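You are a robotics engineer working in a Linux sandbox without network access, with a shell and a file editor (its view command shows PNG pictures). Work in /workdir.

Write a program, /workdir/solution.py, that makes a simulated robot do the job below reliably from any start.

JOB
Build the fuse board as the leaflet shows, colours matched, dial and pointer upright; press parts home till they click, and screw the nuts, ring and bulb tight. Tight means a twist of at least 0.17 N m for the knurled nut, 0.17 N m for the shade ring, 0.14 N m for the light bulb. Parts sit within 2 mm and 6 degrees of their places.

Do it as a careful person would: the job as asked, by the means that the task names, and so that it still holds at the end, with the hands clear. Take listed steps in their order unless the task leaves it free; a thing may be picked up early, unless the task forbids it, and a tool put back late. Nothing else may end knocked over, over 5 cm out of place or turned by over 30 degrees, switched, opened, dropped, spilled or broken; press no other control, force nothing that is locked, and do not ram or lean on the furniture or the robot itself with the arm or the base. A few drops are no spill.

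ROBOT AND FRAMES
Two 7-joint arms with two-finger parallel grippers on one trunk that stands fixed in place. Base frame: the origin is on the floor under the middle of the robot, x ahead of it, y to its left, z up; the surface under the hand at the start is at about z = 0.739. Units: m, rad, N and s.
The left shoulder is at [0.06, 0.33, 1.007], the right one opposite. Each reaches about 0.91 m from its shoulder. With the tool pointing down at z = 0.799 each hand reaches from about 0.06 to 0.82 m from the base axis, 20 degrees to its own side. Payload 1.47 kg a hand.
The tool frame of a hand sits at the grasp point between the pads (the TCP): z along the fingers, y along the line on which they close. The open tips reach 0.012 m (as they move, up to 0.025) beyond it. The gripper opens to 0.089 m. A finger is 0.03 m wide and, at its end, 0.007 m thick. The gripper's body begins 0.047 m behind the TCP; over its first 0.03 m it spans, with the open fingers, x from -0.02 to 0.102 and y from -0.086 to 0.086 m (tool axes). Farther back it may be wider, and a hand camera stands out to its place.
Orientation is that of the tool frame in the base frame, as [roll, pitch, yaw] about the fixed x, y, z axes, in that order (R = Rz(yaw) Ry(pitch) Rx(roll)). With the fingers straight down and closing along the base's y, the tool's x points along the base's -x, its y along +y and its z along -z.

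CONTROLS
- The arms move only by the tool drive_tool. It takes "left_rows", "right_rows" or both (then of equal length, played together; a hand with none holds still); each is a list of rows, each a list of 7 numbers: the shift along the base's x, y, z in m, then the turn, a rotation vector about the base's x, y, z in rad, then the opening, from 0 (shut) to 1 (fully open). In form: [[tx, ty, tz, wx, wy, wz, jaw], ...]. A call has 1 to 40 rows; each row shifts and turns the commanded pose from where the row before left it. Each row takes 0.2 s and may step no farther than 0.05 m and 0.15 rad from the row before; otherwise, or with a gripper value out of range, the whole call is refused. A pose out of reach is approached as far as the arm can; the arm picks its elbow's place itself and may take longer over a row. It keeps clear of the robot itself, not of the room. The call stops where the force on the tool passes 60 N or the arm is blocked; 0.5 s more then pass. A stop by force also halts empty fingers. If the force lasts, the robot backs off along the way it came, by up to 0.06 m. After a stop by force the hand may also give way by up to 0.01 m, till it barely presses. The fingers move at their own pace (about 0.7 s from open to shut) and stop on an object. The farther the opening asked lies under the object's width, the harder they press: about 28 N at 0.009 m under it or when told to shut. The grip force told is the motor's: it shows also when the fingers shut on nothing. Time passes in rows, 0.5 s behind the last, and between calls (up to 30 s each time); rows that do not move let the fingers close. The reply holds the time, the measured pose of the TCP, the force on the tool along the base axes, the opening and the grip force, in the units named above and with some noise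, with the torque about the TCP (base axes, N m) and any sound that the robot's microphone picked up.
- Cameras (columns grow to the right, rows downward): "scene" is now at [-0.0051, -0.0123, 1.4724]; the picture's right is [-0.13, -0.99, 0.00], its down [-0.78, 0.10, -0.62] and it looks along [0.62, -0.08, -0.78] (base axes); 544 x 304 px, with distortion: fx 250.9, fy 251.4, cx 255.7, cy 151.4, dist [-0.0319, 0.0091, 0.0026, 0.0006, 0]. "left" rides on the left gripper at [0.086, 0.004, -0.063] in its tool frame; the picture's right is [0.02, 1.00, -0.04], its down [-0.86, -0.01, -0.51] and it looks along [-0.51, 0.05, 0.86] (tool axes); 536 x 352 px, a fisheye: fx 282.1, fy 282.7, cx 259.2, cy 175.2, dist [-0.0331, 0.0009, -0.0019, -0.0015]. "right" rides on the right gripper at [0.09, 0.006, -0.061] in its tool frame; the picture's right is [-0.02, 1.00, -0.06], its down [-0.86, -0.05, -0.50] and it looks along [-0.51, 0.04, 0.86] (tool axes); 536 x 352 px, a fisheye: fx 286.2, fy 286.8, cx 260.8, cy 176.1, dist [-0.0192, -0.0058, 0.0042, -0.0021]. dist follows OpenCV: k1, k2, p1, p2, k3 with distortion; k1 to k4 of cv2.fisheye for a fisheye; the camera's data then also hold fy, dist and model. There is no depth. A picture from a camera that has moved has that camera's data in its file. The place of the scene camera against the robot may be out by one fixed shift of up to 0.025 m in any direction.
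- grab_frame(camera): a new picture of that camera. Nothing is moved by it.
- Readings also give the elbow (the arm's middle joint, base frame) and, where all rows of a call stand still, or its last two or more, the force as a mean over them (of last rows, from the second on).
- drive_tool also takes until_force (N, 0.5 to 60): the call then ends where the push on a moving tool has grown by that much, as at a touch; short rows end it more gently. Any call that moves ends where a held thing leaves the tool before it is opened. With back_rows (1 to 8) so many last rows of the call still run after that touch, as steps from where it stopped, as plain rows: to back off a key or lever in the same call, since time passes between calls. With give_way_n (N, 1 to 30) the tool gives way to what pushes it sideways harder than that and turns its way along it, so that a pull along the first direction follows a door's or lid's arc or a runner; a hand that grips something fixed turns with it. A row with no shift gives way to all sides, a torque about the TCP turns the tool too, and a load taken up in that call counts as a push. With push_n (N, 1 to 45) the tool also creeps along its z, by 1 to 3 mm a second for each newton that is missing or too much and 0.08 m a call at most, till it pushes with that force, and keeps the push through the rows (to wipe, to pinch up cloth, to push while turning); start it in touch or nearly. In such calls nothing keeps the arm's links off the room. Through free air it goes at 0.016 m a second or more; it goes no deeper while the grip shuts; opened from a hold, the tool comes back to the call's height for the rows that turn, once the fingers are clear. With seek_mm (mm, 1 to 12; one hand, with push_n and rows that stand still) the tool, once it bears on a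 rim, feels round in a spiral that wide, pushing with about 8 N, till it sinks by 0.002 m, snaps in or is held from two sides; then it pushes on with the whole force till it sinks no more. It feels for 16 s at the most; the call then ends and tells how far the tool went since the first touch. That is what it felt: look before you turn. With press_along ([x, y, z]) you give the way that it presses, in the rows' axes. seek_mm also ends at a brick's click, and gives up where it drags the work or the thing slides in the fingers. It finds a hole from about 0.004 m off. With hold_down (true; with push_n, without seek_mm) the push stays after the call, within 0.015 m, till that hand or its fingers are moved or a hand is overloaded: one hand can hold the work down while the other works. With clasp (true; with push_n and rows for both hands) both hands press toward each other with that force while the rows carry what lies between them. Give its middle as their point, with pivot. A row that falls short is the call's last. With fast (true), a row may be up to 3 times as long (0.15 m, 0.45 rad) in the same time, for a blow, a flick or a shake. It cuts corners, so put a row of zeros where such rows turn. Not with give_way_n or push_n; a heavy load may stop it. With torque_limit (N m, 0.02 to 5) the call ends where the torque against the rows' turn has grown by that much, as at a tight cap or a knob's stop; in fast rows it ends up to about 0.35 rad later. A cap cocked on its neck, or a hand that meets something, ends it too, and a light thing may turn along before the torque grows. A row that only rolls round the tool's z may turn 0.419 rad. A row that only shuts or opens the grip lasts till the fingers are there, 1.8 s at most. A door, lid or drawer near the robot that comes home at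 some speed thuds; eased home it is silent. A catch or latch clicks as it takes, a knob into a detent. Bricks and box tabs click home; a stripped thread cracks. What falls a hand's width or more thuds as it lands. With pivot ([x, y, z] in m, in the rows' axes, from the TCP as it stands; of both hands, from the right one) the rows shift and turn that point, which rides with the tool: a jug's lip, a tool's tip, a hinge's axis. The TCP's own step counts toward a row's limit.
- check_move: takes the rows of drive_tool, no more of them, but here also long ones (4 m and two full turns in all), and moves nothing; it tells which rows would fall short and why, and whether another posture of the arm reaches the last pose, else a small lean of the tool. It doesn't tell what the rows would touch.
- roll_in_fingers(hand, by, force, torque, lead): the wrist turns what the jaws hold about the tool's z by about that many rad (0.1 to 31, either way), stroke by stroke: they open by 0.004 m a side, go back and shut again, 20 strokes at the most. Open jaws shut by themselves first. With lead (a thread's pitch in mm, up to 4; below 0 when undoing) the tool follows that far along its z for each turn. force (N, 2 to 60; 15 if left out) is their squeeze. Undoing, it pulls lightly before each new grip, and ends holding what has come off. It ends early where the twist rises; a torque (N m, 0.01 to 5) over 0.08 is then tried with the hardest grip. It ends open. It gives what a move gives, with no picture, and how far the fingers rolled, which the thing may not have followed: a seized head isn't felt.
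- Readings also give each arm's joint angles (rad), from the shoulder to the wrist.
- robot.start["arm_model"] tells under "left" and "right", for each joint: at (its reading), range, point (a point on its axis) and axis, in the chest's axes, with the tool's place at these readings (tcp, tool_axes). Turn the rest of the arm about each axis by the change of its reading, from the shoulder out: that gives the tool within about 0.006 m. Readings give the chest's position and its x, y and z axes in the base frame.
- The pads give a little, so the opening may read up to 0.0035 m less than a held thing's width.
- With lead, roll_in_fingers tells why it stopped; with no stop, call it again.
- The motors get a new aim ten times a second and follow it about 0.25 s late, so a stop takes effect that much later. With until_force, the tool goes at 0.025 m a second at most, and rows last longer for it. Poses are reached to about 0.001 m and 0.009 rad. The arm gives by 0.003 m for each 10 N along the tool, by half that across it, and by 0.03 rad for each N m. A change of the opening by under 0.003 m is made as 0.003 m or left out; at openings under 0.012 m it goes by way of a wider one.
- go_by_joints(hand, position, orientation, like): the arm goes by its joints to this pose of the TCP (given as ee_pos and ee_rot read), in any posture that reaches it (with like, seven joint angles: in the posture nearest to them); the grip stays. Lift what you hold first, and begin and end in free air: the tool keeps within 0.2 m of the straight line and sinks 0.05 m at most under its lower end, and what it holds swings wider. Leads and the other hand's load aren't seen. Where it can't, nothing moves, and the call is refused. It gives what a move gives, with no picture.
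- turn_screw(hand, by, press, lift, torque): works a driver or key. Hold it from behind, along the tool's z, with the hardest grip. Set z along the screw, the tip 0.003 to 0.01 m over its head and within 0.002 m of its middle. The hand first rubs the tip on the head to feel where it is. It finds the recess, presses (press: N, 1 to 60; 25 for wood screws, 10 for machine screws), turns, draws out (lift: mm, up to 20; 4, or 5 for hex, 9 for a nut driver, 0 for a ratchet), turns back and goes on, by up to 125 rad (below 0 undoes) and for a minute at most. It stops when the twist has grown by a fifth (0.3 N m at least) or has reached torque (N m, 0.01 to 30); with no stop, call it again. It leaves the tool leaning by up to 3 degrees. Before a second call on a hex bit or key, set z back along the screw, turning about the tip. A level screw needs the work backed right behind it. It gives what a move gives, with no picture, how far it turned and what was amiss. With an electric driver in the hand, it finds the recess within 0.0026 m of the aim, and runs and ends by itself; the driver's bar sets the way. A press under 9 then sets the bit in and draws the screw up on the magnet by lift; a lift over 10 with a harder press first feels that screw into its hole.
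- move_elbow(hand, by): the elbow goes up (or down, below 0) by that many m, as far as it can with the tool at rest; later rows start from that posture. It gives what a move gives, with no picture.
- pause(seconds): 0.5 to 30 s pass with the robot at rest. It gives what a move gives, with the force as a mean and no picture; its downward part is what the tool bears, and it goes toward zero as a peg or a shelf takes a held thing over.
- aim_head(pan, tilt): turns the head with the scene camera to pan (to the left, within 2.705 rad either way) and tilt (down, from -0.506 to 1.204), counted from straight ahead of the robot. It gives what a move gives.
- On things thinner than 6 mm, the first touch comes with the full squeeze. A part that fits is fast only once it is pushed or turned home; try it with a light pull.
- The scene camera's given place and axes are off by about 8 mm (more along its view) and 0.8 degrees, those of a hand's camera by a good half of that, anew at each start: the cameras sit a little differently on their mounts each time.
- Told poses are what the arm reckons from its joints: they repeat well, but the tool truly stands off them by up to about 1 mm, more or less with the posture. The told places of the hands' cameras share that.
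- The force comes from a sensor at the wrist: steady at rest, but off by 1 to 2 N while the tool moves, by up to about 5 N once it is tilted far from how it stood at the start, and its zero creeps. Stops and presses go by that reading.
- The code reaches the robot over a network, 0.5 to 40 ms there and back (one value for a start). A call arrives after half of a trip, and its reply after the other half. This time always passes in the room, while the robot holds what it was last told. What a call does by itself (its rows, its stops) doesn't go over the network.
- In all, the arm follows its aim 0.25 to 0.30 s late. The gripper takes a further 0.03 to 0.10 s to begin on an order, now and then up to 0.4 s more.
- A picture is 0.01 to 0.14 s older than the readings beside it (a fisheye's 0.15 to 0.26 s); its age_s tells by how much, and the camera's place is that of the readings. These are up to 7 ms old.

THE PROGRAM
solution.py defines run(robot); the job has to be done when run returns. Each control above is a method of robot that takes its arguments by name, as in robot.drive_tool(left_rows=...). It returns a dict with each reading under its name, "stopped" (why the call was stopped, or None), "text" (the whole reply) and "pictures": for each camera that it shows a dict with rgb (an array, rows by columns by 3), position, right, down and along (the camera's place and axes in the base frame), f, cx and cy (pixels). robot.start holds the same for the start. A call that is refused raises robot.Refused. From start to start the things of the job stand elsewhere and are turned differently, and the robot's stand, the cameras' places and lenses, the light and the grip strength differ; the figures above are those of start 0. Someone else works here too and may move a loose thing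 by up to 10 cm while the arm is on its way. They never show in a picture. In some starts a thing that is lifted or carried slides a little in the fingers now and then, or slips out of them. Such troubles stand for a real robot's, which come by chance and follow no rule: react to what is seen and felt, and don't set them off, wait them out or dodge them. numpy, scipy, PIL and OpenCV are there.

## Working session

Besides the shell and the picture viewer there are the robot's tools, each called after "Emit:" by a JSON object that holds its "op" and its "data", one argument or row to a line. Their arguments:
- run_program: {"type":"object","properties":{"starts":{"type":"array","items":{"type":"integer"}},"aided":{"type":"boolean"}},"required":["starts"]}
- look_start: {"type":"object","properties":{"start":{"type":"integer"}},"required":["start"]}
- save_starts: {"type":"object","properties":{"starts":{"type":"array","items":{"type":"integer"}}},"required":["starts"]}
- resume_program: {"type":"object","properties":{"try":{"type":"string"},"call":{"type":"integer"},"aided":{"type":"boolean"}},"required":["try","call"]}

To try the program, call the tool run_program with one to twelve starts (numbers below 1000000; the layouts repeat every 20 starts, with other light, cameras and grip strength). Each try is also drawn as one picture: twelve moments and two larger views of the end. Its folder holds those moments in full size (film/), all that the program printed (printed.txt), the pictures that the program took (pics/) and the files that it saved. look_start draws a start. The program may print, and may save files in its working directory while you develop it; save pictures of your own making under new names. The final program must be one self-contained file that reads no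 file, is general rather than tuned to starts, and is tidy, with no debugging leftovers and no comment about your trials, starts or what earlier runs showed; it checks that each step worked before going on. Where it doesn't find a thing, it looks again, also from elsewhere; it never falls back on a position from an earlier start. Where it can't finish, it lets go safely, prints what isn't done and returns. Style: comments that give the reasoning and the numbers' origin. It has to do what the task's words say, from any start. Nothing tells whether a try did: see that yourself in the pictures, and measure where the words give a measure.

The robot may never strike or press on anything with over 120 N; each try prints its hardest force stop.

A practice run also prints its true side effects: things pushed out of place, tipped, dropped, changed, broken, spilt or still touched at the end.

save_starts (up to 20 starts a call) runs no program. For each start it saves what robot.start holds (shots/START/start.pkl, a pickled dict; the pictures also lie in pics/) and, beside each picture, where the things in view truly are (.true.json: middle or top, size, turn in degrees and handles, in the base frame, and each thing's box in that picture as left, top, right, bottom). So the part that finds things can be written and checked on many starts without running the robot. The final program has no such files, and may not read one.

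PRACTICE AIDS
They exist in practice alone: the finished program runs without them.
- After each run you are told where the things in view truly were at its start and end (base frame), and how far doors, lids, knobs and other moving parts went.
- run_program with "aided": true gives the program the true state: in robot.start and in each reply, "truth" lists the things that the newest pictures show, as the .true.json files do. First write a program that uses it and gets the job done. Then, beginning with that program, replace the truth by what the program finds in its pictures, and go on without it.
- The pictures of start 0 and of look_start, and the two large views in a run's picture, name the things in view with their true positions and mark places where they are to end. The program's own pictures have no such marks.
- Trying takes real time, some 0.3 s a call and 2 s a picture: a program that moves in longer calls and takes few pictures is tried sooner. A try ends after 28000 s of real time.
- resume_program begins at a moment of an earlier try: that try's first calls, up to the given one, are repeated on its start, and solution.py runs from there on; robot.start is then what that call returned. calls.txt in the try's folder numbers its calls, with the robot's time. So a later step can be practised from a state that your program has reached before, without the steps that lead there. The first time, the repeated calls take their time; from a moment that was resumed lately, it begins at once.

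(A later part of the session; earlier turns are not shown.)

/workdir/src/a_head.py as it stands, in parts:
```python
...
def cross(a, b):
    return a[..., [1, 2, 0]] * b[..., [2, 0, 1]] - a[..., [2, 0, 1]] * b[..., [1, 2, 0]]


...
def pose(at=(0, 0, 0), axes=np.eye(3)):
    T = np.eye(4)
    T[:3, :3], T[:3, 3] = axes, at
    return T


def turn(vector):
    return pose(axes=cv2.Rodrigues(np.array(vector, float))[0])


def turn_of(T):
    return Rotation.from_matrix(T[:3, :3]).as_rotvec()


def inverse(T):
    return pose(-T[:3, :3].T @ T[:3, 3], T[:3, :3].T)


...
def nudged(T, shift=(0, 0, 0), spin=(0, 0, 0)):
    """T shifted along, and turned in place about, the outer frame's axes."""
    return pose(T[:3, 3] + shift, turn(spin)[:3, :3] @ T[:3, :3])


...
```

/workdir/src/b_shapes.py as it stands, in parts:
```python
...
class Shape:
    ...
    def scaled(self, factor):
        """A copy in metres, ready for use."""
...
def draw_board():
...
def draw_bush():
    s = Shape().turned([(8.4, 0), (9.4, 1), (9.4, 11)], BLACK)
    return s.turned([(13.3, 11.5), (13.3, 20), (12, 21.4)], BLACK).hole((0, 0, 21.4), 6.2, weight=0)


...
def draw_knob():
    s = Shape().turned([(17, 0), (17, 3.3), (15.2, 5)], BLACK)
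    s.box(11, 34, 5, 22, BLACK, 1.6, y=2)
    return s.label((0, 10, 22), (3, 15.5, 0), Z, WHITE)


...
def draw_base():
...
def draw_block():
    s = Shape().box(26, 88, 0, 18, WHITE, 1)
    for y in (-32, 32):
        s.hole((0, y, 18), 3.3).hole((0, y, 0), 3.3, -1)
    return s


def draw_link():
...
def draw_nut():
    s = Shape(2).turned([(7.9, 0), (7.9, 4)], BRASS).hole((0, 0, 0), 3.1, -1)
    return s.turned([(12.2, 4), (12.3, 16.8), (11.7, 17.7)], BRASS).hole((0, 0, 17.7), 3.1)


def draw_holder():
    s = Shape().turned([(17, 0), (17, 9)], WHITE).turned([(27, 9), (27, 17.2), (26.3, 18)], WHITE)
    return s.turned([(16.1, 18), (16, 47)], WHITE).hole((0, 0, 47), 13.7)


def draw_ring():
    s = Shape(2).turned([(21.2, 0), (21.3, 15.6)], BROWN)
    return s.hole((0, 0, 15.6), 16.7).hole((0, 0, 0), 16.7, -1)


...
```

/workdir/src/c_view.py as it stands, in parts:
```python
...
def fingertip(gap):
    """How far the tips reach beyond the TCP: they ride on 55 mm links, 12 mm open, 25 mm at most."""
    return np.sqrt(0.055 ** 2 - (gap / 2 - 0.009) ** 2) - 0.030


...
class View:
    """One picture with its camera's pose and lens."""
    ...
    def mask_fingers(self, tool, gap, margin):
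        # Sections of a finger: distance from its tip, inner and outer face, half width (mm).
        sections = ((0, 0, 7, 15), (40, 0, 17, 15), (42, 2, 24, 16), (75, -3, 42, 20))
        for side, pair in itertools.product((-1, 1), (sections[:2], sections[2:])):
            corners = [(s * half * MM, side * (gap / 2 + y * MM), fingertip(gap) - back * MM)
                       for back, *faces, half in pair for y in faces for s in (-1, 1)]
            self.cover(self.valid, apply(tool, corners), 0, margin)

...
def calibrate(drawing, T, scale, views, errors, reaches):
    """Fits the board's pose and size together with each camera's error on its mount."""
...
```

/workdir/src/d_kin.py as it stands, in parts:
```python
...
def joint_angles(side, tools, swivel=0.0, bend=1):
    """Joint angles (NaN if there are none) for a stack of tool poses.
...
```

```bash
cd /workdir; cat > dev/build.py <<'E'
import sys,glob
# build.py final | build.py dev [extra files] | build.py only letters extra
mode=sys.argv[1]
files=sorted(glob.glob('/workdir/src/[a-z]_*.py')); extra=sys.argv[2:]
if mode=='only': files=[f for f in files if f.split('/')[-1][0] in extra[0]]; extra=extra[1:]
s=''.join(open(f).read() for f in files+extra)
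if mode=='final': s=''.join(l for l in s.splitlines(True) if not l.rstrip().endswith('# DEV'))
compile(s,'solution.py','exec')
open('/workdir/solution.py','w').write(s); print(len(s.splitlines()),'lines')
E
cat > dev/x_lib.py <<'E'

import pickle,time
np.set_printoptions(precision=4,suppress=True,linewidth=200)
LOG=[]
PLAIN=('clock','left_','right_','chest','head pan','left joints','right joints','stops so far')
class Arm:
    def __init__(s,robot,side):
        s.r,s.side=robot,side; s.read(robot.start); s.jaw=1.0; s.err=np.eye(4)
    def read(s,rep,tag=None):
        n=s.side; s.rep=rep
        s.tool=pose(rep[n+'_ee_pos'],Rotation.from_euler('xyz',rep[n+'_ee_rot']).as_matrix())
        s.q=np.array(rep[n+'_joint angles']); s.gap=rep[n+'_finger_gap']; s.f=np.array(rep[n+'_ft_force']); s.t=np.array(rep[n+'_torque'])
        if tag:
            extra=[l for l in rep['text'].split('\n') if not l.startswith(PLAIN)]
            print('%6.1f'%rep['clock'],n[0],tag,s.tool[:3,3],'F',s.f,'T',s.t,'gap',s.gap,rep[n+'_grasp_force'],'|',rep['stopped'],extra,flush=True)
        return rep
    def rows(s,T=None,gap=None,step=0.04,spin=0.14):
        if gap is not None: s.jaw=float(np.clip(gap/FULL_GAP,0,1))
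        T=s.tool if T is None else T
        d=T[:3,3]-s.tool[:3,3]; w=turn_of(T@inverse(s.tool))
        n=max(1,int(np.ceil(max(np.linalg.norm(d)/step,np.linalg.norm(w)/spin))))
        return [[*map(float,d/n),*map(float,w/n),s.jaw]]*n
    def drive(s,rows,tag='drive',**k):
        return s.read(s.r.drive_tool(**{s.side+'_rows':rows},**k),tag+str(k or ''))
    def go(s,T=None,gap=None,step=0.04,tag='go',still=0,**k):
        rows=s.rows(T,gap,step)
        rep=s.drive(rows+[[0]*6+[s.jaw]]*still,tag,**k)
        if T is not None: print('         miss',((s.tool[:3,3]-T[:3,3])/MM).round(2),(turn_of(s.tool@inverse(T))/DEG).round(2),'q',s.q)
        return rep
    def by(s,d,**k): return s.go(nudged(s.tool,d),**k)
    def ik(s,Ts): return joint_angles(s.side,np.array(Ts))
    def travel(s,T):
        q=s.ik([T])[0]; assert np.isfinite(q).all(),T
        rep=s.r.go_by_joints(hand=s.side,position=list(T[:3,3]),orientation=list(Rotation.from_matrix(T[:3,:3]).as_euler('xyz')),like=list(q))
        s.read(rep,'travel'); print('         miss',((s.tool[:3,3]-T[:3,3])/MM).round(2),(turn_of(s.tool@inverse(T))/DEG).round(2),'dq',s.q-q)
    def look(s,tag=''):
        rep=s.r.grab_frame(camera=s.side); LOG.append((tag,rep,s.rep))
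        v=View(rep['pictures'][s.side],s.side); v.pose=v.told@s.err; v.mask_fingers(s.tool,s.gap,4); s.truth=rep.get('truth',[])
        return v
def down(yaw,lean=0): return turn(yaw*Z)@turn(np.pi*X)@turn(lean*Y)   # tool x at yaw
def truth(arm,name,near):
    arm.look('t '+name)
    c=[t for t in arm.truth if name in t['name']]
    if c:
        t=min(c,key=lambda t:np.linalg.norm(np.array(t['centre'])-near)); t.pop('box',0); print('   TRUTH',t)
def calib(A,B,scale):
    cam=inverse(A.tool)@View(A.r.start['pictures'][A.side],A.side).told
    views=[]
    a0=np.arctan2(*(B[:3,3]-SHOULDER[A.side])[[1,0]])
    for az,el,d in ((0,80,.3),(50,60,.25),(-50,60,.25),(110,80,.25),(-110,80,.25)):
        az,el=a0+az*DEG,el*DEG
        al=np.array([np.cos(el)*np.cos(az),np.cos(el)*np.sin(az),-np.sin(el)]); ri=np.array([-np.sin(az),np.cos(az),0])
        T=pose(B[:3,3]+0.04*Z-al*d,np.array([ri,np.cross(al,ri),al]).T)@turn(np.pi*Z)@inverse(cam)
        if not np.isfinite(A.ik([T])).all(): T=T@cam@turn(np.pi*Z)@inverse(cam)
        if not np.isfinite(A.ik([T])).all(): continue
        try: A.travel(T)
        except A.r.Refused as e: print('refused',e); continue
        views.append(A.look('cal'))
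    E={A.side:np.eye(4)}
    B2,sc=calibrate(draw_board(),B,scale,views,E,(10,8,6,4,3,2,2,2))
    A.err=E[A.side]; print('board',B2[:3,3],turn_of(B2)/DEG,sc,len(views)); return B2,sc
def choose(A,T,S,h,yaws,spins,leans=(0,)):
    best=None
    for y in yaws:
      for l in leans:
        G=pose(h*Z)@down(y,l)
        for sp in spins:
            S2=S@turn(sp*Z); q=A.ik([T@G,nudged(T@G,.1*Z),S2@G,nudged(S2@G,.06*Z)])
            if np.isfinite(q).all():
                c=np.abs(q[:,6]).sum()+10*abs(l)
                if best is None or c<best[0]: best=c,G,S2
    return best[1:]
ROUND=np.arange(12)*30*DEG
def fetch(A,name,shape,T,S,tipz,width,yaws,spins,above,leans=(0,)):
    print('=====',name)
    G,S=choose(A,T,S,tipz+fingertip(width),yaws,spins,leans)
    A.travel(nudged(T@G,.1*Z)); v=A.look(name)
    T2=fit(shape,T,[v]); print('   fit',(T2[:3,3]-T[:3,3])/MM,turn_of(T2@inverse(T))/DEG)
    A.go(T2@G,width+0.016,step=.025); A.go(gap=0,tag='shut'); H=inverse(A.tool)@T2; H[1,3]=0
    A.by(.1*Z)
    A.travel(nudged(S@inverse(H),.06*Z)); A.go(nudged(S@inverse(H),above*Z)); v=A.look('hover '+name)
    T3=fit(shape,A.tool@H,[v],FLAT,(8,6,4,3,2,2)); print('   inhand',(inverse(A.tool)@T3-H)[:3,3]/MM,turn_of(inverse(A.tool)@T3@inverse(H))/DEG)
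    return S,H
def dump(): pickle.dump(LOG,open('log.pkl','wb'))
E
cat > dev/x1.py <<'E'

def seat(A,name,S,H,width,force=15,seek=4):
    print('   want z',(S@inverse(H))[2,3])
    A.go(nudged(S@inverse(H),-.003*Z),step=.005,until_force=4,tag='touch')
    A.go(still=3,push_n=force,seek_mm=seek,tag='seek')
    if force>=15: A.go(still=8,push_n=44,tag='push')
def leave(A,name,S,width):
    A.go(gap=width+.008,tag='open'); A.by(.07*Z); truth(A,name,S[:3,3]); print('   seat',S[:3,3])
def run(robot):
  try:
    L,A=Arm(robot,'left'),Arm(robot,'right')
    five=abs(A.tool[2,3]-1.028)<0.01
    L.go(pose([.3,.27,1.15],L.tool[:3,:3]))
    zt=0.732 if five else 0.735
    B=pose((.596,-.096,zt))@turn(-90*DEG*Z) if five else pose((.443,.147,zt))@turn(-1*DEG*Z)
    if not five: L.travel(pose([.42,.42,1.2])@down(0))
    B,k=calib(A,B,.345/.33 if five else .315/.33); zt=B[2,3]; u=k*MM
    at=lambda x,y,yaw=0: pose((x,y,zt))@turn(yaw*DEG*Z)
    on=lambda xy,z: B@pose(np.array([*xy,PANEL_TOP+z])*u)
    SIDE=(90*DEG,-90*DEG)
    if five:
        S,H=fetch(A,'bush',draw_bush().scaled(k),at(.342,-.195),on(BUSHES_AT[1],-11.5),13.5*u,26.6*u,ROUND,ROUND,.018)
        seat(A,'bush',nudged(S,.002*X),H,26.6*u); leave(A,'bush',S,26.6*u)
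        S,H=fetch(A,'knob',draw_knob().scaled(k),at(.459,-.36,-75),on(KNOB_AT,0),8*u,11*u,SIDE,(0,),.018)
        seat(A,'knob',S,H,11*u); leave(A,'knob',S,11*u)
        S,H=fetch(A,'base',draw_base().scaled(k),at(.513,-.513,84),on((55,FUSE_Y),0),10*u,32*u,SIDE,(0,np.pi),.016)
        seat(A,'base',S,H,32*u); leave(A,'base',S,32*u)
        S,H=fetch(A,'base',draw_base().scaled(k),at(.679,-.371,160),on((0,FUSE_Y),0),10*u,32*u,SIDE,(0,np.pi),.016)
        seat(A,'base',nudged(S,.002*Y),H,32*u); leave(A,'base',S,32*u)
        S,H=fetch(A,'link',draw_link().scaled(k),at(.481,-.425,-119),on(NEUTRAL_AT,0),2*u,16*u,SIDE,(0,np.pi),.036)
        seat(A,'link',S,H,16*u,8); leave(A,'link',S,16*u)
        print('drag'); A.go(gap=0); A.go(pose(on((-60,-85),0)[:3,3]+.035*Z,A.tool[:3,:3])@pose(-.05*Z)); A.by(-.07*Z,until_force=4)
        A.go(still=3,push_n=15); A.by(-.01*X,step=.002,push_n=15); A.by(.1*Z); truth(A,'fuse board',B[:3,3])
    else:
        S,H=fetch(A,'block',draw_block().scaled(k),at(.554,-.061,19),on(NEUTRAL_AT,0),4*u,26*u,SIDE,(0,np.pi),.035)
        seat(A,'block',S,H,26*u); leave(A,'block',S,26*u)
        S,H=fetch(A,'nut',draw_nut().scaled(k),at(.489,-.268),on(STUDS_AT[1],18),5*u,24.6*u,ROUND,ROUND,.018)
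        seat(A,'nut',S,H,24.6*u,8)
        for i in range(3):
            A.read(robot.roll_in_fingers(hand='right',by=(6.28,12.56,31)[i],force=15,torque=0.22,lead=2.0),'roll'); truth(A,'nut',S[:3,3])
        leave(A,'nut',S,24.6*u)
        S,H=fetch(A,'holder',draw_holder().scaled(k),at(.524,-.146),on(HOLDER_AT,-9),27*u,32*u,ROUND,ROUND,.016,(0,.1,-.1,.2,-.2))
        seat(A,'holder',S,H,32*u); leave(A,'holder',S,32*u)
        S,H=fetch(A,'ring',draw_ring().scaled(k),at(.625,-.257),on(HOLDER_AT,9),3*u,42.6*u,ROUND,ROUND,.036,(0,.1,-.1,.2,-.2))
        seat(A,'ring',S,H,42.6*u,8); leave(A,'ring',S,42.6*u)
        zr=None
        A.travel(pose([.4,-.3,1.0])@down(0))
        t=[t for t in A.truth if 'ring' in t['name']][0]
        P=pose([*t['centre'][:2],t['foot_top_z'][0]+.003+fingertip(42.6*u)])@down(0)
        L.travel(nudged(P,.08*Z)); L.go(P,42.6*u+.01,step=.02,until_force=5)
        for i in range(3):
            L.read(robot.roll_in_fingers(hand='left',by=(6.28,6.28,31)[i],force=15,torque=0.22,lead=3.0),'roll'); truth(L,'ring',S[:3,3])
        leave(L,'ring',S,42.6*u); truth(L,'fuse board',B[:3,3])
  finally: dump()
E
python3 dev/build.py only abcd dev/x_lib.py dev/x1.py
```

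```text
728 lines
```

Emit:
{"op": "run_program", "data": {
  "starts": [5,33],
  "aided": true
}}

```text
start 5: the program ran to its end; ended at 177 s after 85 calls; force stops 0; side effects: none; picture: runs/007_start5/film.png
truly, at the start (base frame, m): fuse board middle [0.596, -0.096, 0.768], turned -90.0 degrees; neutral block middle [0.577, 0.209, 0.741], turned -57.0 degrees; brass link middle [0.481, -0.425, 0.738], turned -119.0 degrees; yellow-marked fuse base middle [0.513, -0.513, 0.746], turned 84.0 degrees; yellow-marked fuse carrier middle [0.363, -0.139, 0.745], turned 59.0 degrees; pilot lamp middle [0.723, 0.315, 0.746], turned 132.0 degrees; red-marked fuse base middle [0.412, 0.275, 0.746], turned 169.0 degrees; red-marked fuse carrier middle [0.526, -0.315, 0.745], turned -97.0 degrees; pilot lamp middle [0.805, 0.134, 0.746], turned -73.0 degrees; blue-marked fuse base middle [0.679, -0.371, 0.746], turned 160.0 degrees; blue-marked fuse carrier middle [0.715, 0.128, 0.745], turned 173.0 degrees; pilot lamp middle [0.36, 0.121, 0.746], turned -35.0 degrees; voltmeter middle [0.903, 0.252, 0.749], turned -70.0 degrees; selector knob middle [0.461, -0.36, 0.743], turned -75.0 degrees; cable bush middle [0.748, -0.133, 0.743], turned -167.0 degrees; cable bush middle [0.342, -0.195, 0.743], turned 9.0 degrees
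truly, at the end (base frame, m): fuse board middle [0.595, -0.097, 0.768], turned -90.0 degrees; neutral block middle [0.577, 0.209, 0.741], turned -57.0 degrees; brass link middle [0.549, -0.222, 0.78], turned -90.0 degrees; yellow-marked fuse base middle [0.532, -0.156, 0.795], turned 91.0 degrees; yellow-marked fuse carrier middle [0.363, -0.139, 0.745], turned 59.0 degrees; pilot lamp middle [0.723, 0.315, 0.746], turned 132.0 degrees; red-marked fuse base middle [0.412, 0.275, 0.746], turned 169.0 degrees; red-marked fuse carrier middle [0.526, -0.315, 0.745], turned -97.0 degrees; pilot lamp middle [0.805, 0.134, 0.746], turned -73.0 degrees; blue-marked fuse base middle [0.576, -0.097, 0.788], turned 90.0 degrees; blue-marked fuse carrier middle [0.715, 0.128, 0.745], turned 173.0 degrees; pilot lamp middle [0.36, 0.121, 0.746], turned -35.0 degrees; voltmeter middle [0.903, 0.252, 0.749], turned -70.0 degrees; selector knob middle [0.554, 0.026, 0.786], turned -91.0 degrees; cable bush middle [0.748, -0.133, 0.743], turned -167.0 degrees; cable bush middle [0.506, -0.126, 0.774], turned 5.0 degrees
n row 6 (right hand): the force on the tool changed by as much as was asked; the commanded pose now lies on the row's line, as far along as the tool got"]
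         miss [ 1.09  1.5  18.96] [ 0.11 -0.4   0.26] q [ 0.199  0.314  0.017  2.11  -0.012  0.71   0.223]
 163.5 r seek{'push_n': 8, 'seek_mm': 4} [ 0.5497 -0.2215  0.7988] F [ 1.3 -3.6  5.3] T [0.01 0.04 0.15] gap 0.0168 28.2 | None ['the right tool went since the first touch: [-0.0007, 0.0009, 0.0001]']
 164.9 r open [ 0.5495 -0.2217  0.7986] F [-0.2 -0.2  0. ] T [ 0.03 -0.02  0.01] gap 0.0252 0.0 | None []
 165.8 r go [ 0.5474 -0.2189  0.8649] F [-0.4 -0.3 -0.3] T [ 0.03 -0.05  0.01] gap 0.0252 0.1 | None []
         miss [-2.1  2.8 -3.7] [0. 0. 0.] q [ 0.201  0.222  0.024  2.075 -0.01   0.843  0.227]
   TRUTH {'name': 'brass link', 'centre': [0.549, -0.222, 0.78], 'size': [0.017, 0.088, 0.013], 'yaw': -90.0, 'tilt': 0, 'foot_top_z': [0.774, 0.786]}
   seat [ 0.5489 -0.2238  0.7726]
drag
 167.0 r go [ 0.5475 -0.2191  0.8656] F [-0.4 -0.5  0.1] T [ 0.06 -0.05  0.  ] gap 0.0 20.4 | None []
 169.3 r go [ 0.5064 -0.0303  0.8571] F [-0.5 -0.5  0.1] T [ 0.06 -0.08  0.01] gap 0.0 20.3 | None []
         miss [ 0.33 -0.07 -0.48] [0. 0. 0.] q [ 0.457  0.351  0.147  1.922 -0.07   0.873  0.635]
 172.6 r go{'until_force': 4} [ 0.5056 -0.0312  0.798 ] F [-0.5 -0.6  1.1] T [ 0.05 -0.04  0.02] gap 0.0 20.6 | stopped in row 2 (right hand): the force on the tool changed by as much as was asked; the commanded pose now lies on the row's line, as far along as the tool got ["stopped in row 2 (right hand): the force on the tool changed by as much as was asked; the commanded pose now lies on the row's line, as far along as the tool got"]
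         miss [-0.8 -0.9 10.9] [-0.    0.11  0.  ] q [ 0.464  0.452  0.134  1.963 -0.093  0.731  0.649]
 173.9 r go{'push_n': 15} [ 0.5057 -0.0311  0.798 ] F [-8.1 -5.2 14.5] T [-0.03  0.17  0.03] gap 0.0 22.1 | None []
 175.7 r go{'push_n': 15} [ 0.5052 -0.0313  0.7983] F [ 7.8 -2.5 12.1] T [-0.04 -0.05  0.09] gap 0.0 21.8 | None []
         miss [ 9.5 -0.2  0.3] [ 0.42 -1.2  -0.28] q [ 0.469  0.44   0.131  1.986 -0.099  0.702  0.661]
 176.8 r go [ 0.4956 -0.0305  0.8869] F [-0.3  0.   0.2] T [-0.02 -0.05  0.  ] gap 0.0 20.8 | None []
         miss [ -9.6   0.8 -11.4] [-0.12  1.09 -0.  ] q [ 0.456  0.279  0.157  1.93  -0.054  0.934  0.637]
   TRUTH {'name': 'fuse board', 'centre': [0.595, -0.097, 0.768], 'size': [0.345, 0.23, 0.072], 'yaw': -90.0, 'tilt': 0, 'foot_top_z': [0.732, 0.804]}

start 33: the program crashed; ended at 287 s after 71 calls; force stops 0; side effects: none; picture: runs/007_start33/film.png
truly, at the start (base frame, m): fuse board middle [0.443, 0.147, 0.768], turned -1.0 degrees; neutral block middle [0.554, -0.061, 0.744], turned 19.0 degrees; brass link middle [0.694, 0.08, 0.741], turned -87.0 degrees; blue-marked fuse base middle [0.714, 0.575, 0.749], turned 103.0 degrees; blue-marked fuse carrier middle [0.387, 0.38, 0.748], turned -154.0 degrees; pilot lamp middle [0.677, 0.459, 0.749], turned -8.0 degrees; red-marked fuse base middle [0.668, -0.1, 0.749], turned 6.0 degrees; red-marked fuse carrier middle [0.695, 0.165, 0.748], turned -92.0 degrees; pilot lamp middle [0.645, 0.22, 0.749], turned -11.0 degrees; yellow-marked fuse base middle [0.54, 0.364, 0.749], turned 12.0 degrees; yellow-marked fuse carrier middle [0.728, 0.283, 0.748], turned 77.0 degrees; pilot lamp middle [0.501, 0.535, 0.749], turned 122.0 degrees; voltmeter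 middle [0.672, -0.328, 0.751], turned 140.0 degrees; selector knob middle [0.589, 0.415, 0.746], turned 5.0 degrees; cable bush middle [0.435, -0.29, 0.745], turned 29.0 degrees; cable bush middle [0.433, -0.149, 0.745], turned -72.0 degrees
truly, at the end (base frame, m): fuse board middle [0.451, 0.159, 0.768], turned -5.0 degrees; neutral block middle [0.562, 0.108, 0.782], turned -4.0 degrees; brass link middle [0.694, 0.08, 0.741], turned -87.0 degrees; blue-marked fuse base middle [0.714, 0.575, 0.749], turned 103.0 degrees; blue-marked fuse carrier middle [0.387, 0.38, 0.748], turned -154.0 degrees; pilot lamp middle [0.677, 0.459, 0.749], turned -8.0 degrees; red-marked fuse base middle [0.668, -0.1, 0.749], turned 6.0 degrees; red-marked fuse carrier middle [0.695, 0.165, 0.748], turned -92.0 degrees; pilot lamp middle [0.645, 0.22, 0.749], turned -11.0 degrees; yellow-marked fuse base middle [0.54, 0.364, 0.749], turned 12.0 degrees; yellow-marked fuse carrier middle [0.728, 0.283, 0.748], turned 77.0 degrees; pilot lamp middle [0.501, 0.535, 0.749], turned 122.0 degrees; voltmeter middle [0.672, -0.328, 0.751], turned 140.0 degrees; selector knob middle [0.589, 0.415, 0.746], turned 5.0 degrees; cable bush middle [0.435, -0.29, 0.745], turned 29.0 degrees; cable bush middle [0.433, -0.149, 0.745], turned -72.0 degrees
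4  0.03  0.01] gap 0.0407 28.0 | None []
 258.4 r go [ 0.6261 -0.257   0.8638] F [ 0.2  0.2 -0.1] T [-0.02  0.03  0.01] gap 0.0407 27.9 | None []
         miss [-0.5  0.7  0.2] [0. 0. 0.] q [ 0.126  0.377  0.005  1.883 -0.014  0.78   0.112]
 260.5 r travel [0.561  0.2049 0.8705] F [ 0.6  0.8 -0.6] T [-0.09  0.07  0.02] gap 0.0407 28.0 | None []
         miss [ 0.18 -0.06 -0.42] [-0.21 -0.01 -0.16] dq [-0.0097  0.0052  0.026  -0.0054 -0.0282  0.0044  0.0126]
 262.0 r go [0.5608 0.2055 0.8493] F [-0.1  0.2 -0.3] T [-0.02 -0.01  0.  ] gap 0.0407 27.8 | None []
         miss [-0.02  0.54  2.38] [ 0.1  -0.06 -0.15] q [ 0.799  1.068  0.03   0.768 -0.002  1.206 -0.211]
   inhand [-1.2921  0.1615 -0.1341] [  1.0813  -0.0376 -10.4609]
   want z 0.8109247802357784
 263.6 r touch{'until_force': 4} [0.5611 0.2055 0.8372] F [0.2 0.  0.6] T [-0.04  0.05  0.02] gap 0.0407 27.5 | stopped in row 5 (right hand): the force on the tool changed by as much as was asked; the commanded pose now lies on the row's line, as far along as the tool got ["stopped in row 5 (right hand): the force on the tool changed by as much as was asked; the commanded pose now lies on the row's line, as far along as the tool got"]
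         miss [ 0.28  0.54 29.28] [ 0.1  -0.06  0.37] q [ 0.798  1.079  0.033  0.784 -0.003  1.18  -0.22 ]
 280.8 r seek{'push_n': 8, 'seek_mm': 4} [0.5622 0.2054 0.8371] F [0.8 0.9 7.6] T [-0.02 -0.05  0.01] gap 0.0407 27.5 | None ['the right tool went since the first touch: [0.0003, -0.0006, -0.0001]']
 282.9 r open [0.5617 0.2056 0.8362] F [-0.3  1.   1. ] T [-0.03  0.08  0.  ] gap 0.0493 0.4 | None []
 284.0 r go [0.5603 0.2023 0.8981] F [0.3 0.2 0.1] T [-0.03  0.04  0.02] gap 0.0488 0.1 | None []
         miss [-1.4 -3.3 -8.1] [ 0.09  0.15 -0.1 ] q [ 0.791  1.047  0.047  0.667 -0.01   1.326 -0.213]
   seat [0.5602 0.2041 0.7836]
 286.9 r travel [ 0.3996 -0.3005  0.9999] F [ 0.3  0.3 -0.3] T [-0.03  0.05  0.02] gap 0.0488 0.0 | None []
         miss [-0.4 -0.5 -0.1] [ 0.21 -0.11  0.11] dq [ 0.003  -0.0037 -0.005   0.0043  0.002  -0.0041 -0.004 ]
Traceback (most recent call last):
  File "solution.py", line 722, in run
    t=[t for t in A.truth if 'ring' in t['name']][0]
      ~~~~~~~~~~~~~~~~~~~~~~~~~~~~~~~~~~~~~~~~~~~^^^
IndexError: list index out of range
```

```bash
cd /workdir; f(){ sed -e 's/the force on the tool changed by as much as was asked; the commanded pose now lies on the row.s line, as far along as the tool got/FORCE/g' -e 's/\["stopped in row[^]]*\]//' -e "s/'size': \[[^]]*\], //" -e 's/ | None \[\]//' -e 's/  */ /g' $1; }; f runs/007_start5/printed.txt | sed -e 's/ d\?q \[.*//' | head -150
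```

```text
 1.8 l go [0.3939 0.2122 1.0935] F [ 0. -0.1 0.1] T [0.01 0. 0.01] gap 0.0888 0.1 | stopped in row 3 (left hand): the arm was blocked; the commanded pose is now the measured one ['the left forearm leant on something, up to 21 N', 'stopped in row 3 (left hand): the arm was blocked; the commanded pose is now the measured one']
 miss [ 93.9 -57.8 -56.5] [ 0.01 -0.23 -0.18]
 4.3 r travel [ 0.5611 -0.2006 0.8836] F [-0.8 0.4 0.1] T [ 0.01 -0.02 -0.12] gap 0.0888 0.0
 miss [ 0.43 -0.29 0.07] [-0. 0.05 -0.17]
 10.3 r travel [ 0.4995 -0.0433 0.8839] F [ 0.2 -0.1 0.4] T [0.08 0.02 0.06] gap 0.0888 0.0
 miss [ 0.09 -0.21 0.37] [-0.03 0.15 -0.01]
 12.2 r travel [ 0.5904 -0.0833 0.928 ] F [ 0. -0.3 0.2] T [0.06 0. 0.04] gap 0.0888 0.0
 miss [-0.1 0.53 -0.17] [ 0.22 0.23 -0.05]
 14.0 r travel [ 0.5966 -0.0306 0.9143] F [0.1 0. 0.5] T [ 0.02 -0.03 0.03] gap 0.0888 0.0
 miss [ 0.28 -0.01 -0.14] [ 0.14 -0.06 -0.02]
board [ 0.597 -0.0953 0.7296] [ -0. -0. -90.3818] 1.0735765564610322 4
===== bush
 17.6 r travel [ 0.3415 -0.1954 0.8689] F [-0.1 0. 0.2] T [-0.01 -0.01 0. ] gap 0.0888 0.1
 miss [-0.5 -0.4 0.02] [ 0.09 -0.08 0.19]
 fit [-0.1441 1.1982 0. ] [ 0. 0. -2.4564]
 19.1 r go [ 0.3416 -0.1941 0.7686] F [-0.3 0.1 -0.1] T [-0.03 -0.05 0.01] gap 0.0449 0.0
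 miss [-0.26 -0.3 -0.28] [-0.24 0.01 -0.04]
 20.3 r shut [ 0.3426 -0.1934 0.769 ] F [-0.1 0.1 -0.1] T [-0.02 -0.02 0.01] gap 0.0279 27.0
 21.4 r go [ 0.3415 -0.1937 0.8684] F [ 0. 0. -0.2] T [-0.01 -0.01 0. ] gap 0.0279 27.6
 miss [-1.1 -0.3 -0.6] [0. 0. 0.]
 22.8 r travel [ 0.5058 -0.1245 0.8598] F [-0.6 -0.2 -0.4] T [ 0.01 -0.09 0. ] gap 0.0279 28.0
 miss [ 0.62 -0.26 0.2 ] [-0.11 0.07 -0.41]
 23.8 r go [ 0.5042 -0.1239 0.8174] F [0. 0.1 0. ] T [-0.02 -0.01 0.01] gap 0.0279 27.6
 miss [-0.98 0.34 -0.2 ] [-0.06 0.1 0.1 ]
 inhand [0.3922 0.8721 0.0023] [ 0.0027 -0.0049 1.3598]
 want z 0.7995964698925748
 25.3 r touch{'until_force': 4} [ 0.5071 -0.1249 0.803 ] F [ 0.6 -0.4 -0.4] T [ 0.01 -0.03 0. ] gap 0.0279 27.9 | stopped in row 5 (right hand): FORCE 
 miss [-0.08 -0.66 6.4 ] [-0.16 0.04 0.1 ]
 42.7 r seek{'push_n': 15, 'seek_mm': 4} [ 0.5074 -0.126 0.7987] F [-8.4 4.2 9.8] T [0.06 0.15 0.02] gap 0.0279 28.6 | None ['the right tool went since the first touch: [0.0001, -0.0013, -0.0002]']
 45.0 r push{'push_n': 44} [ 0.5075 -0.1258 0.7984] F [-23.5 -2.8 42.1] T [-0.18 0.52 -0.04] gap 0.0279 28.1
 46.9 r open [ 0.5073 -0.1255 0.7986] F [-0.2 -0.1 0.2] T [-0.01 -0.04 0.01] gap 0.0372 0.1
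 47.8 r go [ 0.5107 -0.1323 0.8481] F [-0.4 -0.2 -0.1] T [ 0.02 -0.05 0. ] gap 0.0372 0.0
 miss [ 3.4 -6.8 -20.5] [ 0. -0.33 -0.52]
 TRUTH {'name': 'cable bush', 'centre': [0.506, -0.127, 0.774], 'yaw': 11.0, 'tilt': 0, 'foot_top_z': [0.762, 0.785]}
 seat [ 0.5045 -0.1248 0.7602]
===== knob
 49.1 r travel [ 0.4587 -0.3611 0.863 ] F [-0.3 -0.2 0.2] T [ 0.01 -0.04 0.01] gap 0.0372 0.2
 miss [-0.3 -1.1 -0.14] [ 0.13 -0.14 0.13]
 fit [-0.3754 -1.0918 0. ] [0. 0. 6.1991]
 50.5 r go [ 0.4586 -0.3607 0.7632] F [0.1 0. 0.3] T [-0.01 -0.02 0.01] gap 0.0279 0.0
 miss [-0.02 0.39 0.06] [0.02 0.01 0. ]
 51.6 r shut [ 0.4587 -0.3597 0.7633] F [ 0.3 -0.5 1.1] T [-0.02 0. 0.02] gap 0.0127 27.9
 52.9 r go [ 0.4585 -0.3603 0.8631] F [ 0.1 -0.4 0. ] T [0.05 0.02 0. ] gap 0.0127 28.2
 miss [-0.2 -0.6 -0.2] [0. 0. 0.]
 55.6 r travel [0.5555 0.0309 0.8659] F [-0.4 -0.2 -0.1] T [ 0.02 -0.06 0.01] gap 0.0127 28.3
 miss [-0.01 -0.72 -0.34] [-0.06 0.11 -0.02]
 57.4 r go [0.5556 0.0322 0.8249] F [-0.1 -0.3 0.1] T [ 0.03 -0.03 0.01] gap 0.0123 27.7
 miss [0.09 0.58 0.66] [-0.06 0.11 -0.02]
 inhand [-0.8633 -0.9085 0.0012] [ 0.016 -0.0047 7.9799]
 want z 0.8062425392097277
 58.6 r touch{'until_force': 4} [0.5556 0.032 0.8185] F [-0.2 -0.3 0. ] T [ 0.03 -0.03 0.02] gap 0.0123 28.2 | stopped in row 4 (right hand): FORCE 
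 miss [ 0.09 0.38 15.26] [-0.06 0.11 -0.02]
 71.6 r seek{'push_n': 15, 'seek_mm': 4} [0.5515 0.0269 0.8068] F [-0.6 -1.3 2.4] T [ 0. -0.05 0. ] gap 0.0123 27.9 | stopped in row 4 (right hand): it sank and bears again, or is held from two sides; the commanded pose is now the measured one ['the right tool went since the first touch: [-0.0045, -0.0052, -0.0118]', 'stopped in row 4 (right hand): it sank and bears again, or is held from two sides; the commanded pose is now the measured one']
 74.0 r push{'push_n': 44} [0.5517 0.0264 0.8055] F [-22.5 -17. 44.5] T [-0.26 0.64 -0.04] gap 0.0123 28.1 | None ['heard: snap']
 75.7 r open [0.5518 0.0261 0.8056] F [-0.1 -0.4 0.6] T [0.01 0.01 0.01] gap 0.02 0.0
 76.8 r go [0.552 0.0262 0.8507] F [ 0.2 -0.1 0. ] T [0.01 0.01 0.01] gap 0.02 0.1
 miss [ 0.2 0.1 -24.9] [-0.41 -0.51 -0. ]
 TRUTH {'name': 'selector knob', 'centre': [0.554, 0.026, 0.786], 'yaw': -91.0, 'tilt': 0, 'foot_top_z': [0.774, 0.797]}
 seat [0.5549 0.0316 0.7726]
===== base
 79.5 r travel [ 0.5141 -0.5124 0.8644] F [-0.1 -0.2 0.1] T [ 0.01 -0.02 0.01] gap 0.02 0.1
 miss [ 1.1 0.6 -0.36] [-0.1 -0.1 0.1]
 fit [0.7994 1.7953 0. ] [ 0. 0. -0.7339]
 81.7 r go [ 0.5128 -0.5123 0.7652] F [-0.2 0.1 0. ] T [-0.02 -0.03 0.02] gap 0.0501 0.1
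 miss [-1. -1.1 0.44] [ 0.23 0.2 -0.2 ]
 83.2 r shut [ 0.5129 -0.5122 0.7652] F [0. 0.1 0.1] T [-0.03 -0.04 0.01] gap 0.0331 27.7
 84.3 r go [ 0.5122 -0.5126 0.866 ] F [-0.2 -0.2 -1.4] T [ 0. -0.09 0.02] gap 0.0331 28.2
 miss [-0.7 -0.4 0.8] [0. 0. 0.]
 86.7 r travel [ 0.5765 -0.1564 0.8675] F [-0.5 0. -1. ] T [-0.01 -0.13 0. ] gap 0.0331 27.7
 miss [-0.05 -2.03 -0.65] [ 0.17 0.11 -0.34]
 88.6 r go [ 0.5768 -0.1526 0.8251] F [-0.4 -0.3 -1.2] T [ 0.02 -0.13 0. ] gap 0.0331 28.0
 miss [0.25 1.77 0.95] [-0.41 -0.11 0.18]
 inhand [-0.1085 0.3074 0.0011] [ 0. 0.0035 -0.9841]
 want z 0.8081465428236767
 89.9 r touch{'until_force': 4} [ 0.5775 -0.1534 0.8185] F [-0.4 -0.3 0. ] T [ 0.03 -0.04 0.01] gap 0.0331 27.8 | stopped in row 4 (right hand): FORCE 
 miss [ 0.95 0.97 13.35] [ 0.06 -0.12 0.18]
 102.9 r seek{'push_n': 15, 'seek_mm': 4} [ 0.584 -0.1552 0.8092] F [0.3 0.1 0.7] T [0.03 0.03 0.01] gap 0.0331 27.4 | stopped in row 4 (right hand): it sank and bears again, or is held from two sides; the commanded pose is now the measured one ['the right tool went since the first touch: [0.0067, -0.0018, -0.0094]', 'stopped in row 4 (right hand): it sank and bears again, or is held from two sides; the commanded pose is now the measured one']
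 105.2 r push{'push_n': 44} [ 0.587 -0.1549 0.7983] F [-17.3 -7.3 43. ] T [-0.34 0.45 0.03] gap 0.0331 27.2
 107.4 r open [ 0.5869 -0.155 0.7984] F [-0.5 -0.3 0.3] T [ 0.04 -0.08 0.01] gap 0.0424 0.1
 108.4 r go [ 0.5837 -0.155 0.842 ] F [-0.8 -0.2 -0.8] T [-0.01 -0.1 -0.02] gap 0.0424 0.0
 miss [ -3.2 0. -26.4] [ 0.53 0.62 -0. ]
 TRUTH {'name': 'yellow-marked fuse base', 'centre': [0.532, -0.156, 0.795], 'yaw': 90.0, 'tilt': 9, 'foot_top_z': [0.774, 0.816]}
 seat [ 0.5773 -0.1542 0.7726]
===== base
 110.9 r travel [ 0.679 -0.3714 0.8646] F [-0.3 0. -0.1] T [-0.01 -0.05 0. ] gap 0.0424 0.0
 miss [ 0. -0.4 -0.16] [0.07 0.19 0.07]
 fit [-1.2449 1.1399 0. ] [0. 0. 0.0138]
 112.3 r go [ 0.6778 -0.3696 0.7655] F [-0.5 0. 0.6] T [-0.01 -0.09 0. ] gap 0.0504 0.0
 miss [0.04 0.26 0.74] [ 0.08 -0.12 0.12]
 113.5 r shut [ 0.6774 -0.3697 0.7651] F [-1. -0.1 0.6] T [-0.06 -0.02 -0.01] gap 0.0331 28.2
 114.8 r go [ 0.6782 -0.3696 0.8653] F [-0.4 -0.4 -0.9] T [ 0.05 -0.06 0. ] gap 0.0331 28.1
 miss [0.8 0.1 0.2] [ 0.07 -0.16 -0. ]
 117.4 r travel [ 0.5778 -0.0956 0.8677] F [-0.2 -0.4 -1.3] T [ 0.05 -0.02 0. ] gap 0.0331 28.3
 miss [ 0.06 -0.38 -0.34] [ 0.23 0.11 -0.14]
 118.3 r go [ 0.5784 -0.095 0.8245] F [-0.4 -0.1 -0.9] T [ 0.02 -0.07 0.01] gap 0.0331 28.3
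 miss [0.66 0.22 0.46] [-0.13 0. -0.02]
 inhand [-0.9515 -0.8957 -0.0014] [ 0. 0.0007 -0.47 ]
 want z 0.808042819639494
 119.6 r touch{'until_force': 4} [ 0.5775 -0.0936 0.8182] F [-0.1 0. -0.1] T [ 0.03 -0.07 0.01] gap 0.0331 27.8 | stopped in row 4 (right hand): FORCE 
 miss [-0.24 -0.38 13.16] [-0.24 0. -0.02]
 126.9 r seek{'push_n': 15, 'seek_mm': 4} [ 0.5774 -0.0968 0.8064] F [-0.2 0.5 1. ] T [ 0.11 0.03 -0.02] gap 0.0331 27.7 | stopped in row 4 (right hand): it sank and bears again, or is held from two sides; the commanded pose is now the measured one ['the right tool went since the first touch: [-0.0001, -0.0032, -0.0117]', 'stopped in row 4 (right hand): it sank and bears again, or is held from two sides; the commanded pose is now the measured one']
 129.3 r push{'push_n': 44} [ 0.5806 -0.0967 0.7983] F [-16.6 -8.5 41.9] T [-0.24 0.59 0.08] gap 0.0331 27.9
 131.5 r open [ 0.5804 -0.0969 0.7983] F [-0.3 -0.1 0. ] T [ 0.01 -0.05 0.01] gap 0.0428 0.0
 132.6 r go [ 0.5778 -0.0964 0.843 ] F [-0.5 -0.2 0.2] T [ 0.02 -0.08 0. ] gap 0.0428 0.0
 miss [ -2.6 0.5 -25.3] [ 0.11 -0.11 0. ]
 TRUTH {'name': 'blue-marked fuse base', 'centre': [0.577, -0.097, 0.788], 'yaw': 90.0, 'tilt': 0, 'foot_top_z': [0.774, 0.803]}
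 seat [ 0.5777 -0.0952 0.7726]
===== link
 134.9 r travel [ 0.4817 -0.4237 0.8564] F [-0.4 -0.3 0.2] T [ 0.04 -0.06 0. ] gap 0.0428 0.1
 miss [ 0.7 1.3 -0.38] [-0.08 0.04 0.01]
 fit [1.1802 2.1599 0. ] [ 0. 0. -0.6292]
 137.0 r go [ 0.4821 -0.4243 0.7564] F [-0.3 -0.3 0.2] T [ 0.02 -0.05 0. ] gap 0.0328 0.1
 miss [-0.08 -1.46 -0.38] [-0.02 0.14 0.12]
 138.2 r shut [ 0.4816 -0.4244 0.7573] F [-0.4 -0.1 0.3] T [ 0.02 -0.06 0.01] gap 0.0168 27.6
 139.4 r go [ 0.4814 -0.4242 0.8577] F [-0.2 -0.1 -0.4] T [ 0.01 -0.03 0. ] gap 0.0168 27.9
 miss [-0.2 0.2 0.4] [ 0.06 0.1 -0. ]
 141.4 r travel [ 0.5494 -0.2246 0.8605] F [-0.5 -0.3 -0.5] T [ 0.03 -0.08 0.01] gap 0.0168 27.8
 miss [ 0.19 -0.8 0.26] [ 0.18 -0.06 -0.14]
 143.0 r go [ 0.5495 -0.2226 0.8363] F [-0.5 -0.2 -0.3] T [ 0.04 -0.07 0.01] gap 0.0168 28.4
 miss [0.29 1.2 0.06] [-0.29 0.17 0.37]
 inhand [-1.6362 -1.2556 -0.0034] [-0.0002 0.0003 -0.0514]
 want z 0.8002403748534916
 144.8 r touch{'until_force': 4} [ 0.5503 -0.2223 0.8162] F [ 2. 1.9 -0.7] T [ 0.08 -0.11 0.07] gap 0.0168 27.7 | stopped in row 6 (right hand): FORCE 
 miss [ 1.09 1.5 18.96] [ 0.11 -0.4 0.26]
 163.5 r seek{'push_n': 8, 'seek_mm': 4} [ 0.5497 -0.2215 0.7988] F [ 1.3 -3.6 5.3] T [0.01 0.04 0.15] gap 0.0168 28.2 | None ['the right tool went since the first touch: [-0.0007, 0.0009, 0.0001]']
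 164.9 r open [ 0.5495 -0.2217 0.7986] F [-0.2 -0.2 0. ] T [ 0.03 -0.02 0.01] gap 0.0252 0.0
 165.8 r go [ 0.5474 -0.2189 0.8649] F [-0.4 -0.3 -0.3] T [ 0.03 -0.05 0.01] gap 0.0252 0.1
 miss [-2.1 2.8 -3.7] [0. 0. 0.]
 TRUTH {'name': 'brass link', 'centre': [0.549, -0.222, 0.78], 'yaw': -90.0, 'tilt': 0, 'foot_top_z': [0.774, 0.786]}
 seat [ 0.5489 -0.2238 0.7726]
drag
 167.0 r go [ 0.5475 -0.2191 0.8656] F [-0.4 -0.5 0.1] T [ 0.06 -0.05 0. ] gap 0.0 20.4
 169.3 r go [ 0.5064 -0.0303 0.8571] F [-0.5 -0.5 0.1] T [ 0.06 -0.08 0.01] gap 0.0 20.3
 miss [ 0.33 -0.07 -0.48] [0. 0. 0.]
 172.6 r go{'until_force': 4} [ 0.5056 -0.0312 0.798 ] F [-0.5 -0.6 1.1] T [ 0.05 -0.04 0.02] gap 0.0 20.6 | stopped in row 2 (right hand): FORCE 
 miss [-0.8 -0.9 10.9] [-0. 0.11 0. ]
 173.9 r go{'push_n': 15} [ 0.5057 -0.0311 0.798 ] F [-8.1 -5.2 14.5] T [-0.03 0.17 0.03] gap 0.0 22.1
 175.7 r go{'push_n': 15} [ 0.5052 -0.0313 0.7983] F [ 7.8 -2.5 12.1] T [-0.04 -0.05 0.09] gap 0.0 21.8
 miss [ 9.5 -0.2 0.3] [ 0.42 -1.2 -0.28]
 176.8 r go [ 0.4956 -0.0305 0.8869] F [-0.3 0. 0.2] T [-0.02 -0.05 0. ] gap 0.0 20.8
 miss [ -9.6 0.8 -11.4] [-0.12 1.09 -0. ]
 TRUTH {'name': 'fuse board', 'centre': [0.595, -0.097, 0.768], 'yaw': -90.0, 'tilt': 0, 'foot_top_z': [0.732, 0.804]}
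```

```bash
cd /workdir; f(){ sed -e 's/the force on the tool changed by as much as was asked; the commanded pose now lies on the row.s line, as far along as the tool got/FORCE/g' -e 's/\["stopped in row[^]]*\]//' -e "s/'size': \[[^]]*\], //" -e 's/ | None \[\]//' -e 's/  */ /g' $1; }; f runs/007_start33/printed.txt | grep -v "miss\|travel" | head -66
```

```text
 1.6 l go [0.3001 0.2694 1.1502] F [-0.1 -0.5 0.2] T [ 0.06 -0.01 0. ] gap 0.0889 0.1
board [0.4427 0.1473 0.7363] [ 0. 0. -1.5403] 0.9658456407615036 4
===== block
 fit [-0.9683 2.3078 0. ] [ 0. 0. -0.1939]
 24.5 r go [ 0.5528 -0.0604 0.7652] F [ 0. -0.2 0. ] T [0.03 0.01 0. ] gap 0.0407 0.0
 25.4 r shut [ 0.5528 -0.0604 0.7653] F [ 0.1 -0.1 0. ] T [0. 0.01 0. ] gap 0.0249 28.0
 26.6 r go [ 0.5521 -0.0603 0.8655] F [ 0.3 -0.4 -1.2] T [0.07 0.05 0. ] gap 0.0249 28.6
 28.9 r go [0.5563 0.0994 0.8387] F [-0.1 0. -1.1] T [-0.01 -0.02 0. ] gap 0.0249 28.0
 inhand [-1.4739 0.2211 0.0022] [0.0007 0.0013 0.3698]
 want z 0.8039349855328894
 30.3 r touch{'until_force': 4} [0.5571 0.1008 0.8301] F [-0.4 0.4 0.3] T [-0.01 0.06 -0.02] gap 0.0249 28.0 | stopped in row 4 (right hand): FORCE 
 49.4 r seek{'push_n': 15, 'seek_mm': 4} [0.5559 0.101 0.8021] F [0.1 1.1 5.9] T [-0.17 -0.07 0.02] gap 0.0249 27.8 | None ['the right tool went since the first touch: [-0.0009, 0.0008, -0.0015]']
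 51.8 r push{'push_n': 44} [0.5585 0.1043 0.7994] F [-11. -8.4 42.4] T [-0.32 0.87 -0.01] gap 0.0249 27.5
 53.6 r open [0.5591 0.1037 0.799 ] F [-0.1 -0.3 -0.3] T [ 0.05 -0.02 0. ] gap 0.0332 0.1
 54.7 r go [0.5534 0.1004 0.8356] F [ 0.1 -0.4 0.2] T [0.06 0.01 0. ] gap 0.0332 0.0
 TRUTH {'name': 'neutral block', 'centre': [0.559, 0.102, 0.782], 'yaw': -3.0, 'tilt': 0, 'foot_top_z': [0.773, 0.791]}
 seat [0.5574 0.1017 0.775 ]
===== nut
 fit [1.2798 0.502 0. ] [ 0. 0. -0.771]
 59.9 r go [ 0.4893 -0.2686 0.7665] F [ 0.1 -0.3 -0.2] T [0.04 0.02 0. ] gap 0.04 0.1
 60.8 r shut [ 0.4893 -0.2687 0.7666] F [ 0.2 -0.4 0. ] T [0.04 0.02 0. ] gap 0.0235 28.0
 62.0 r go [ 0.489 -0.269 0.8664] F [ 0.1 -0.1 -1. ] T [0.02 0.02 0. ] gap 0.0235 28.3
 64.8 r go [0.5554 0.0696 0.8399] F [ 0.4 -0.1 -0.4] T [0.01 0.06 0. ] gap 0.0235 27.5
 inhand [-1.9704 0.1728 -0.0117] [ 0.0062 -0.0132 -1.2429]
 want z 0.822621995111203
 66.2 r touch{'until_force': 4} [0.5562 0.0696 0.8314] F [ 2. -0.2 -2.8] T [-0.11 -0.02 0. ] gap 0.0231 27.9 | stopped in row 4 (right hand): FORCE 
 83.3 r seek{'push_n': 8, 'seek_mm': 4} [0.5543 0.0716 0.8306] F [-4.7 3. 7.6] T [ 0.1 0.16 -0.01] gap 0.0231 27.7 | None ['the right tool went since the first touch: [-0.002, 0.0019, -0.0008]']
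 110.2 r roll [0.5538 0.0705 0.8287] F [ 0. -0.2 -0.5] T [0.02 0. 0. ] gap 0.0352 0.1 | None ['fingers rolled: 6.283', 'strokes: 4']
 158.2 r roll [0.5533 0.0715 0.8261] F [ 0.2 -0.1 -0.2] T [0.02 0.04 0.01] gap 0.0352 0.1 | None ['fingers rolled: 12.566', 'strokes: 6']
 218.4 r roll [0.553 0.0717 0.8225] F [0.4 0.2 0. ] T [-0.03 0.07 0.01] gap 0.0352 0.1 | None ['fingers rolled: 18.5', 'strokes: 7']
 219.7 r open [0.5529 0.0717 0.8224] F [ 0.3 0. -0.1] T [0. 0.05 0.01] gap 0.0312 0.1
 220.8 r go [0.5525 0.072 0.8925] F [ 0.2 0.2 -0.1] T [-0.02 0.03 0.01] gap 0.0312 0.0
 seat [0.5566 0.0709 0.7923]
===== holder
 fit [1.4408 0.5295 0. ] [ 0. 0. 11.418]
 226.9 r go [ 0.5249 -0.1461 0.7859] F [0. 0.1 0. ] T [-0.03 0. 0.01] gap 0.0464 0.1
 227.9 r shut [ 0.5251 -0.1457 0.7867] F [ 0.4 0.4 -0.1] T [-0.07 0.02 0. ] gap 0.0304 27.9
 229.0 r go [ 0.5245 -0.1459 0.8862] F [ 0.2 0.3 -0.7] T [-0.04 0.03 0. ] gap 0.0304 27.8
 232.6 r go [0.5594 0.2034 0.8315] F [ 0.1 0.3 -0.6] T [-0.04 0.03 0.01] gap 0.0304 27.7
 inhand [0.5358 0.1931 0.054 ] [ 0.8919 0.0598 -9.0718]
 want z 0.8166399581528007
 234.0 r touch{'until_force': 4} [0.5602 0.2037 0.8252] F [0.8 0.3 0.7] T [-0.02 0.04 0.01] gap 0.0304 28.0 | stopped in row 4 (right hand): FORCE 
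 244.9 r seek{'push_n': 15, 'seek_mm': 4} [0.5644 0.2029 0.8176] F [-0.4 0.3 1.4] T [-0.03 0.04 0.01] gap 0.0304 28.4 | stopped in row 4 (right hand): it sank and bears again, or is held from two sides; the commanded pose is now the measured one ['the right tool went since the first touch: [0.0041, -0.0009, -0.0074]', 'stopped in row 4 (right hand): it sank and bears again, or is held from two sides; the commanded pose is now the measured one']
 247.3 r push{'push_n': 44} [0.5705 0.2105 0.8119] F [-12.1 -12.1 38.1] T [-0.31 0.31 0.02] gap 0.0308 27.6 | None ['heard: snap']
 249.1 r open [0.5704 0.2105 0.8116] F [0.1 0.1 0. ] T [-0.02 0.02 0.01] gap 0.0387 0.1
 250.8 r go [0.567 0.2071 0.8448] F [0.3 0.3 0. ] T [-0.04 0.05 0.02] gap 0.0387 0.0
 seat [0.5602 0.2041 0.7663]
===== ring
 fit [ 0.5276 -1.0964 0. ] [0. 0. 1.2998]
 254.6 r go [ 0.6255 -0.257 0.7631] F [0.1 0.1 0.2] T [-0.01 0.01 0.01] gap 0.0568 0.0
 257.1 r shut [ 0.6266 -0.2577 0.7636] F [ 0.2 0.3 -0.2] T [-0.04 0.03 0.01] gap 0.0407 28.0
 258.4 r go [ 0.6261 -0.257 0.8638] F [ 0.2 0.2 -0.1] T [-0.02 0.03 0.01] gap 0.0407 27.9
 262.0 r go [0.5608 0.2055 0.8493] F [-0.1 0.2 -0.3] T [-0.02 -0.01 0. ] gap 0.0407 27.8
 inhand [-1.2921 0.1615 -0.1341] [ 1.0813 -0.0376 -10.4609]
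 want z 0.8109247802357784
 263.6 r touch{'until_force': 4} [0.5611 0.2055 0.8372] F [0.2 0. 0.6] T [-0.04 0.05 0.02] gap 0.0407 27.5 | stopped in row 5 (right hand): FORCE 
 280.8 r seek{'push_n': 8, 'seek_mm': 4} [0.5622 0.2054 0.8371] F [0.8 0.9 7.6] T [-0.02 -0.05 0.01] gap 0.0407 27.5 | None ['the right tool went since the first touch: [0.0003, -0.0006, -0.0001]']
 282.9 r open [0.5617 0.2056 0.8362] F [-0.3 1. 1. ] T [-0.03 0.08 0. ] gap 0.0493 0.4
 284.0 r go [0.5603 0.2023 0.8981] F [0.3 0.2 0.1] T [-0.03 0.04 0.02] gap 0.0488 0.1
 seat [0.5602 0.2041 0.7836]
Traceback (most recent call last):
 File "solution.py", line 722, in run
```

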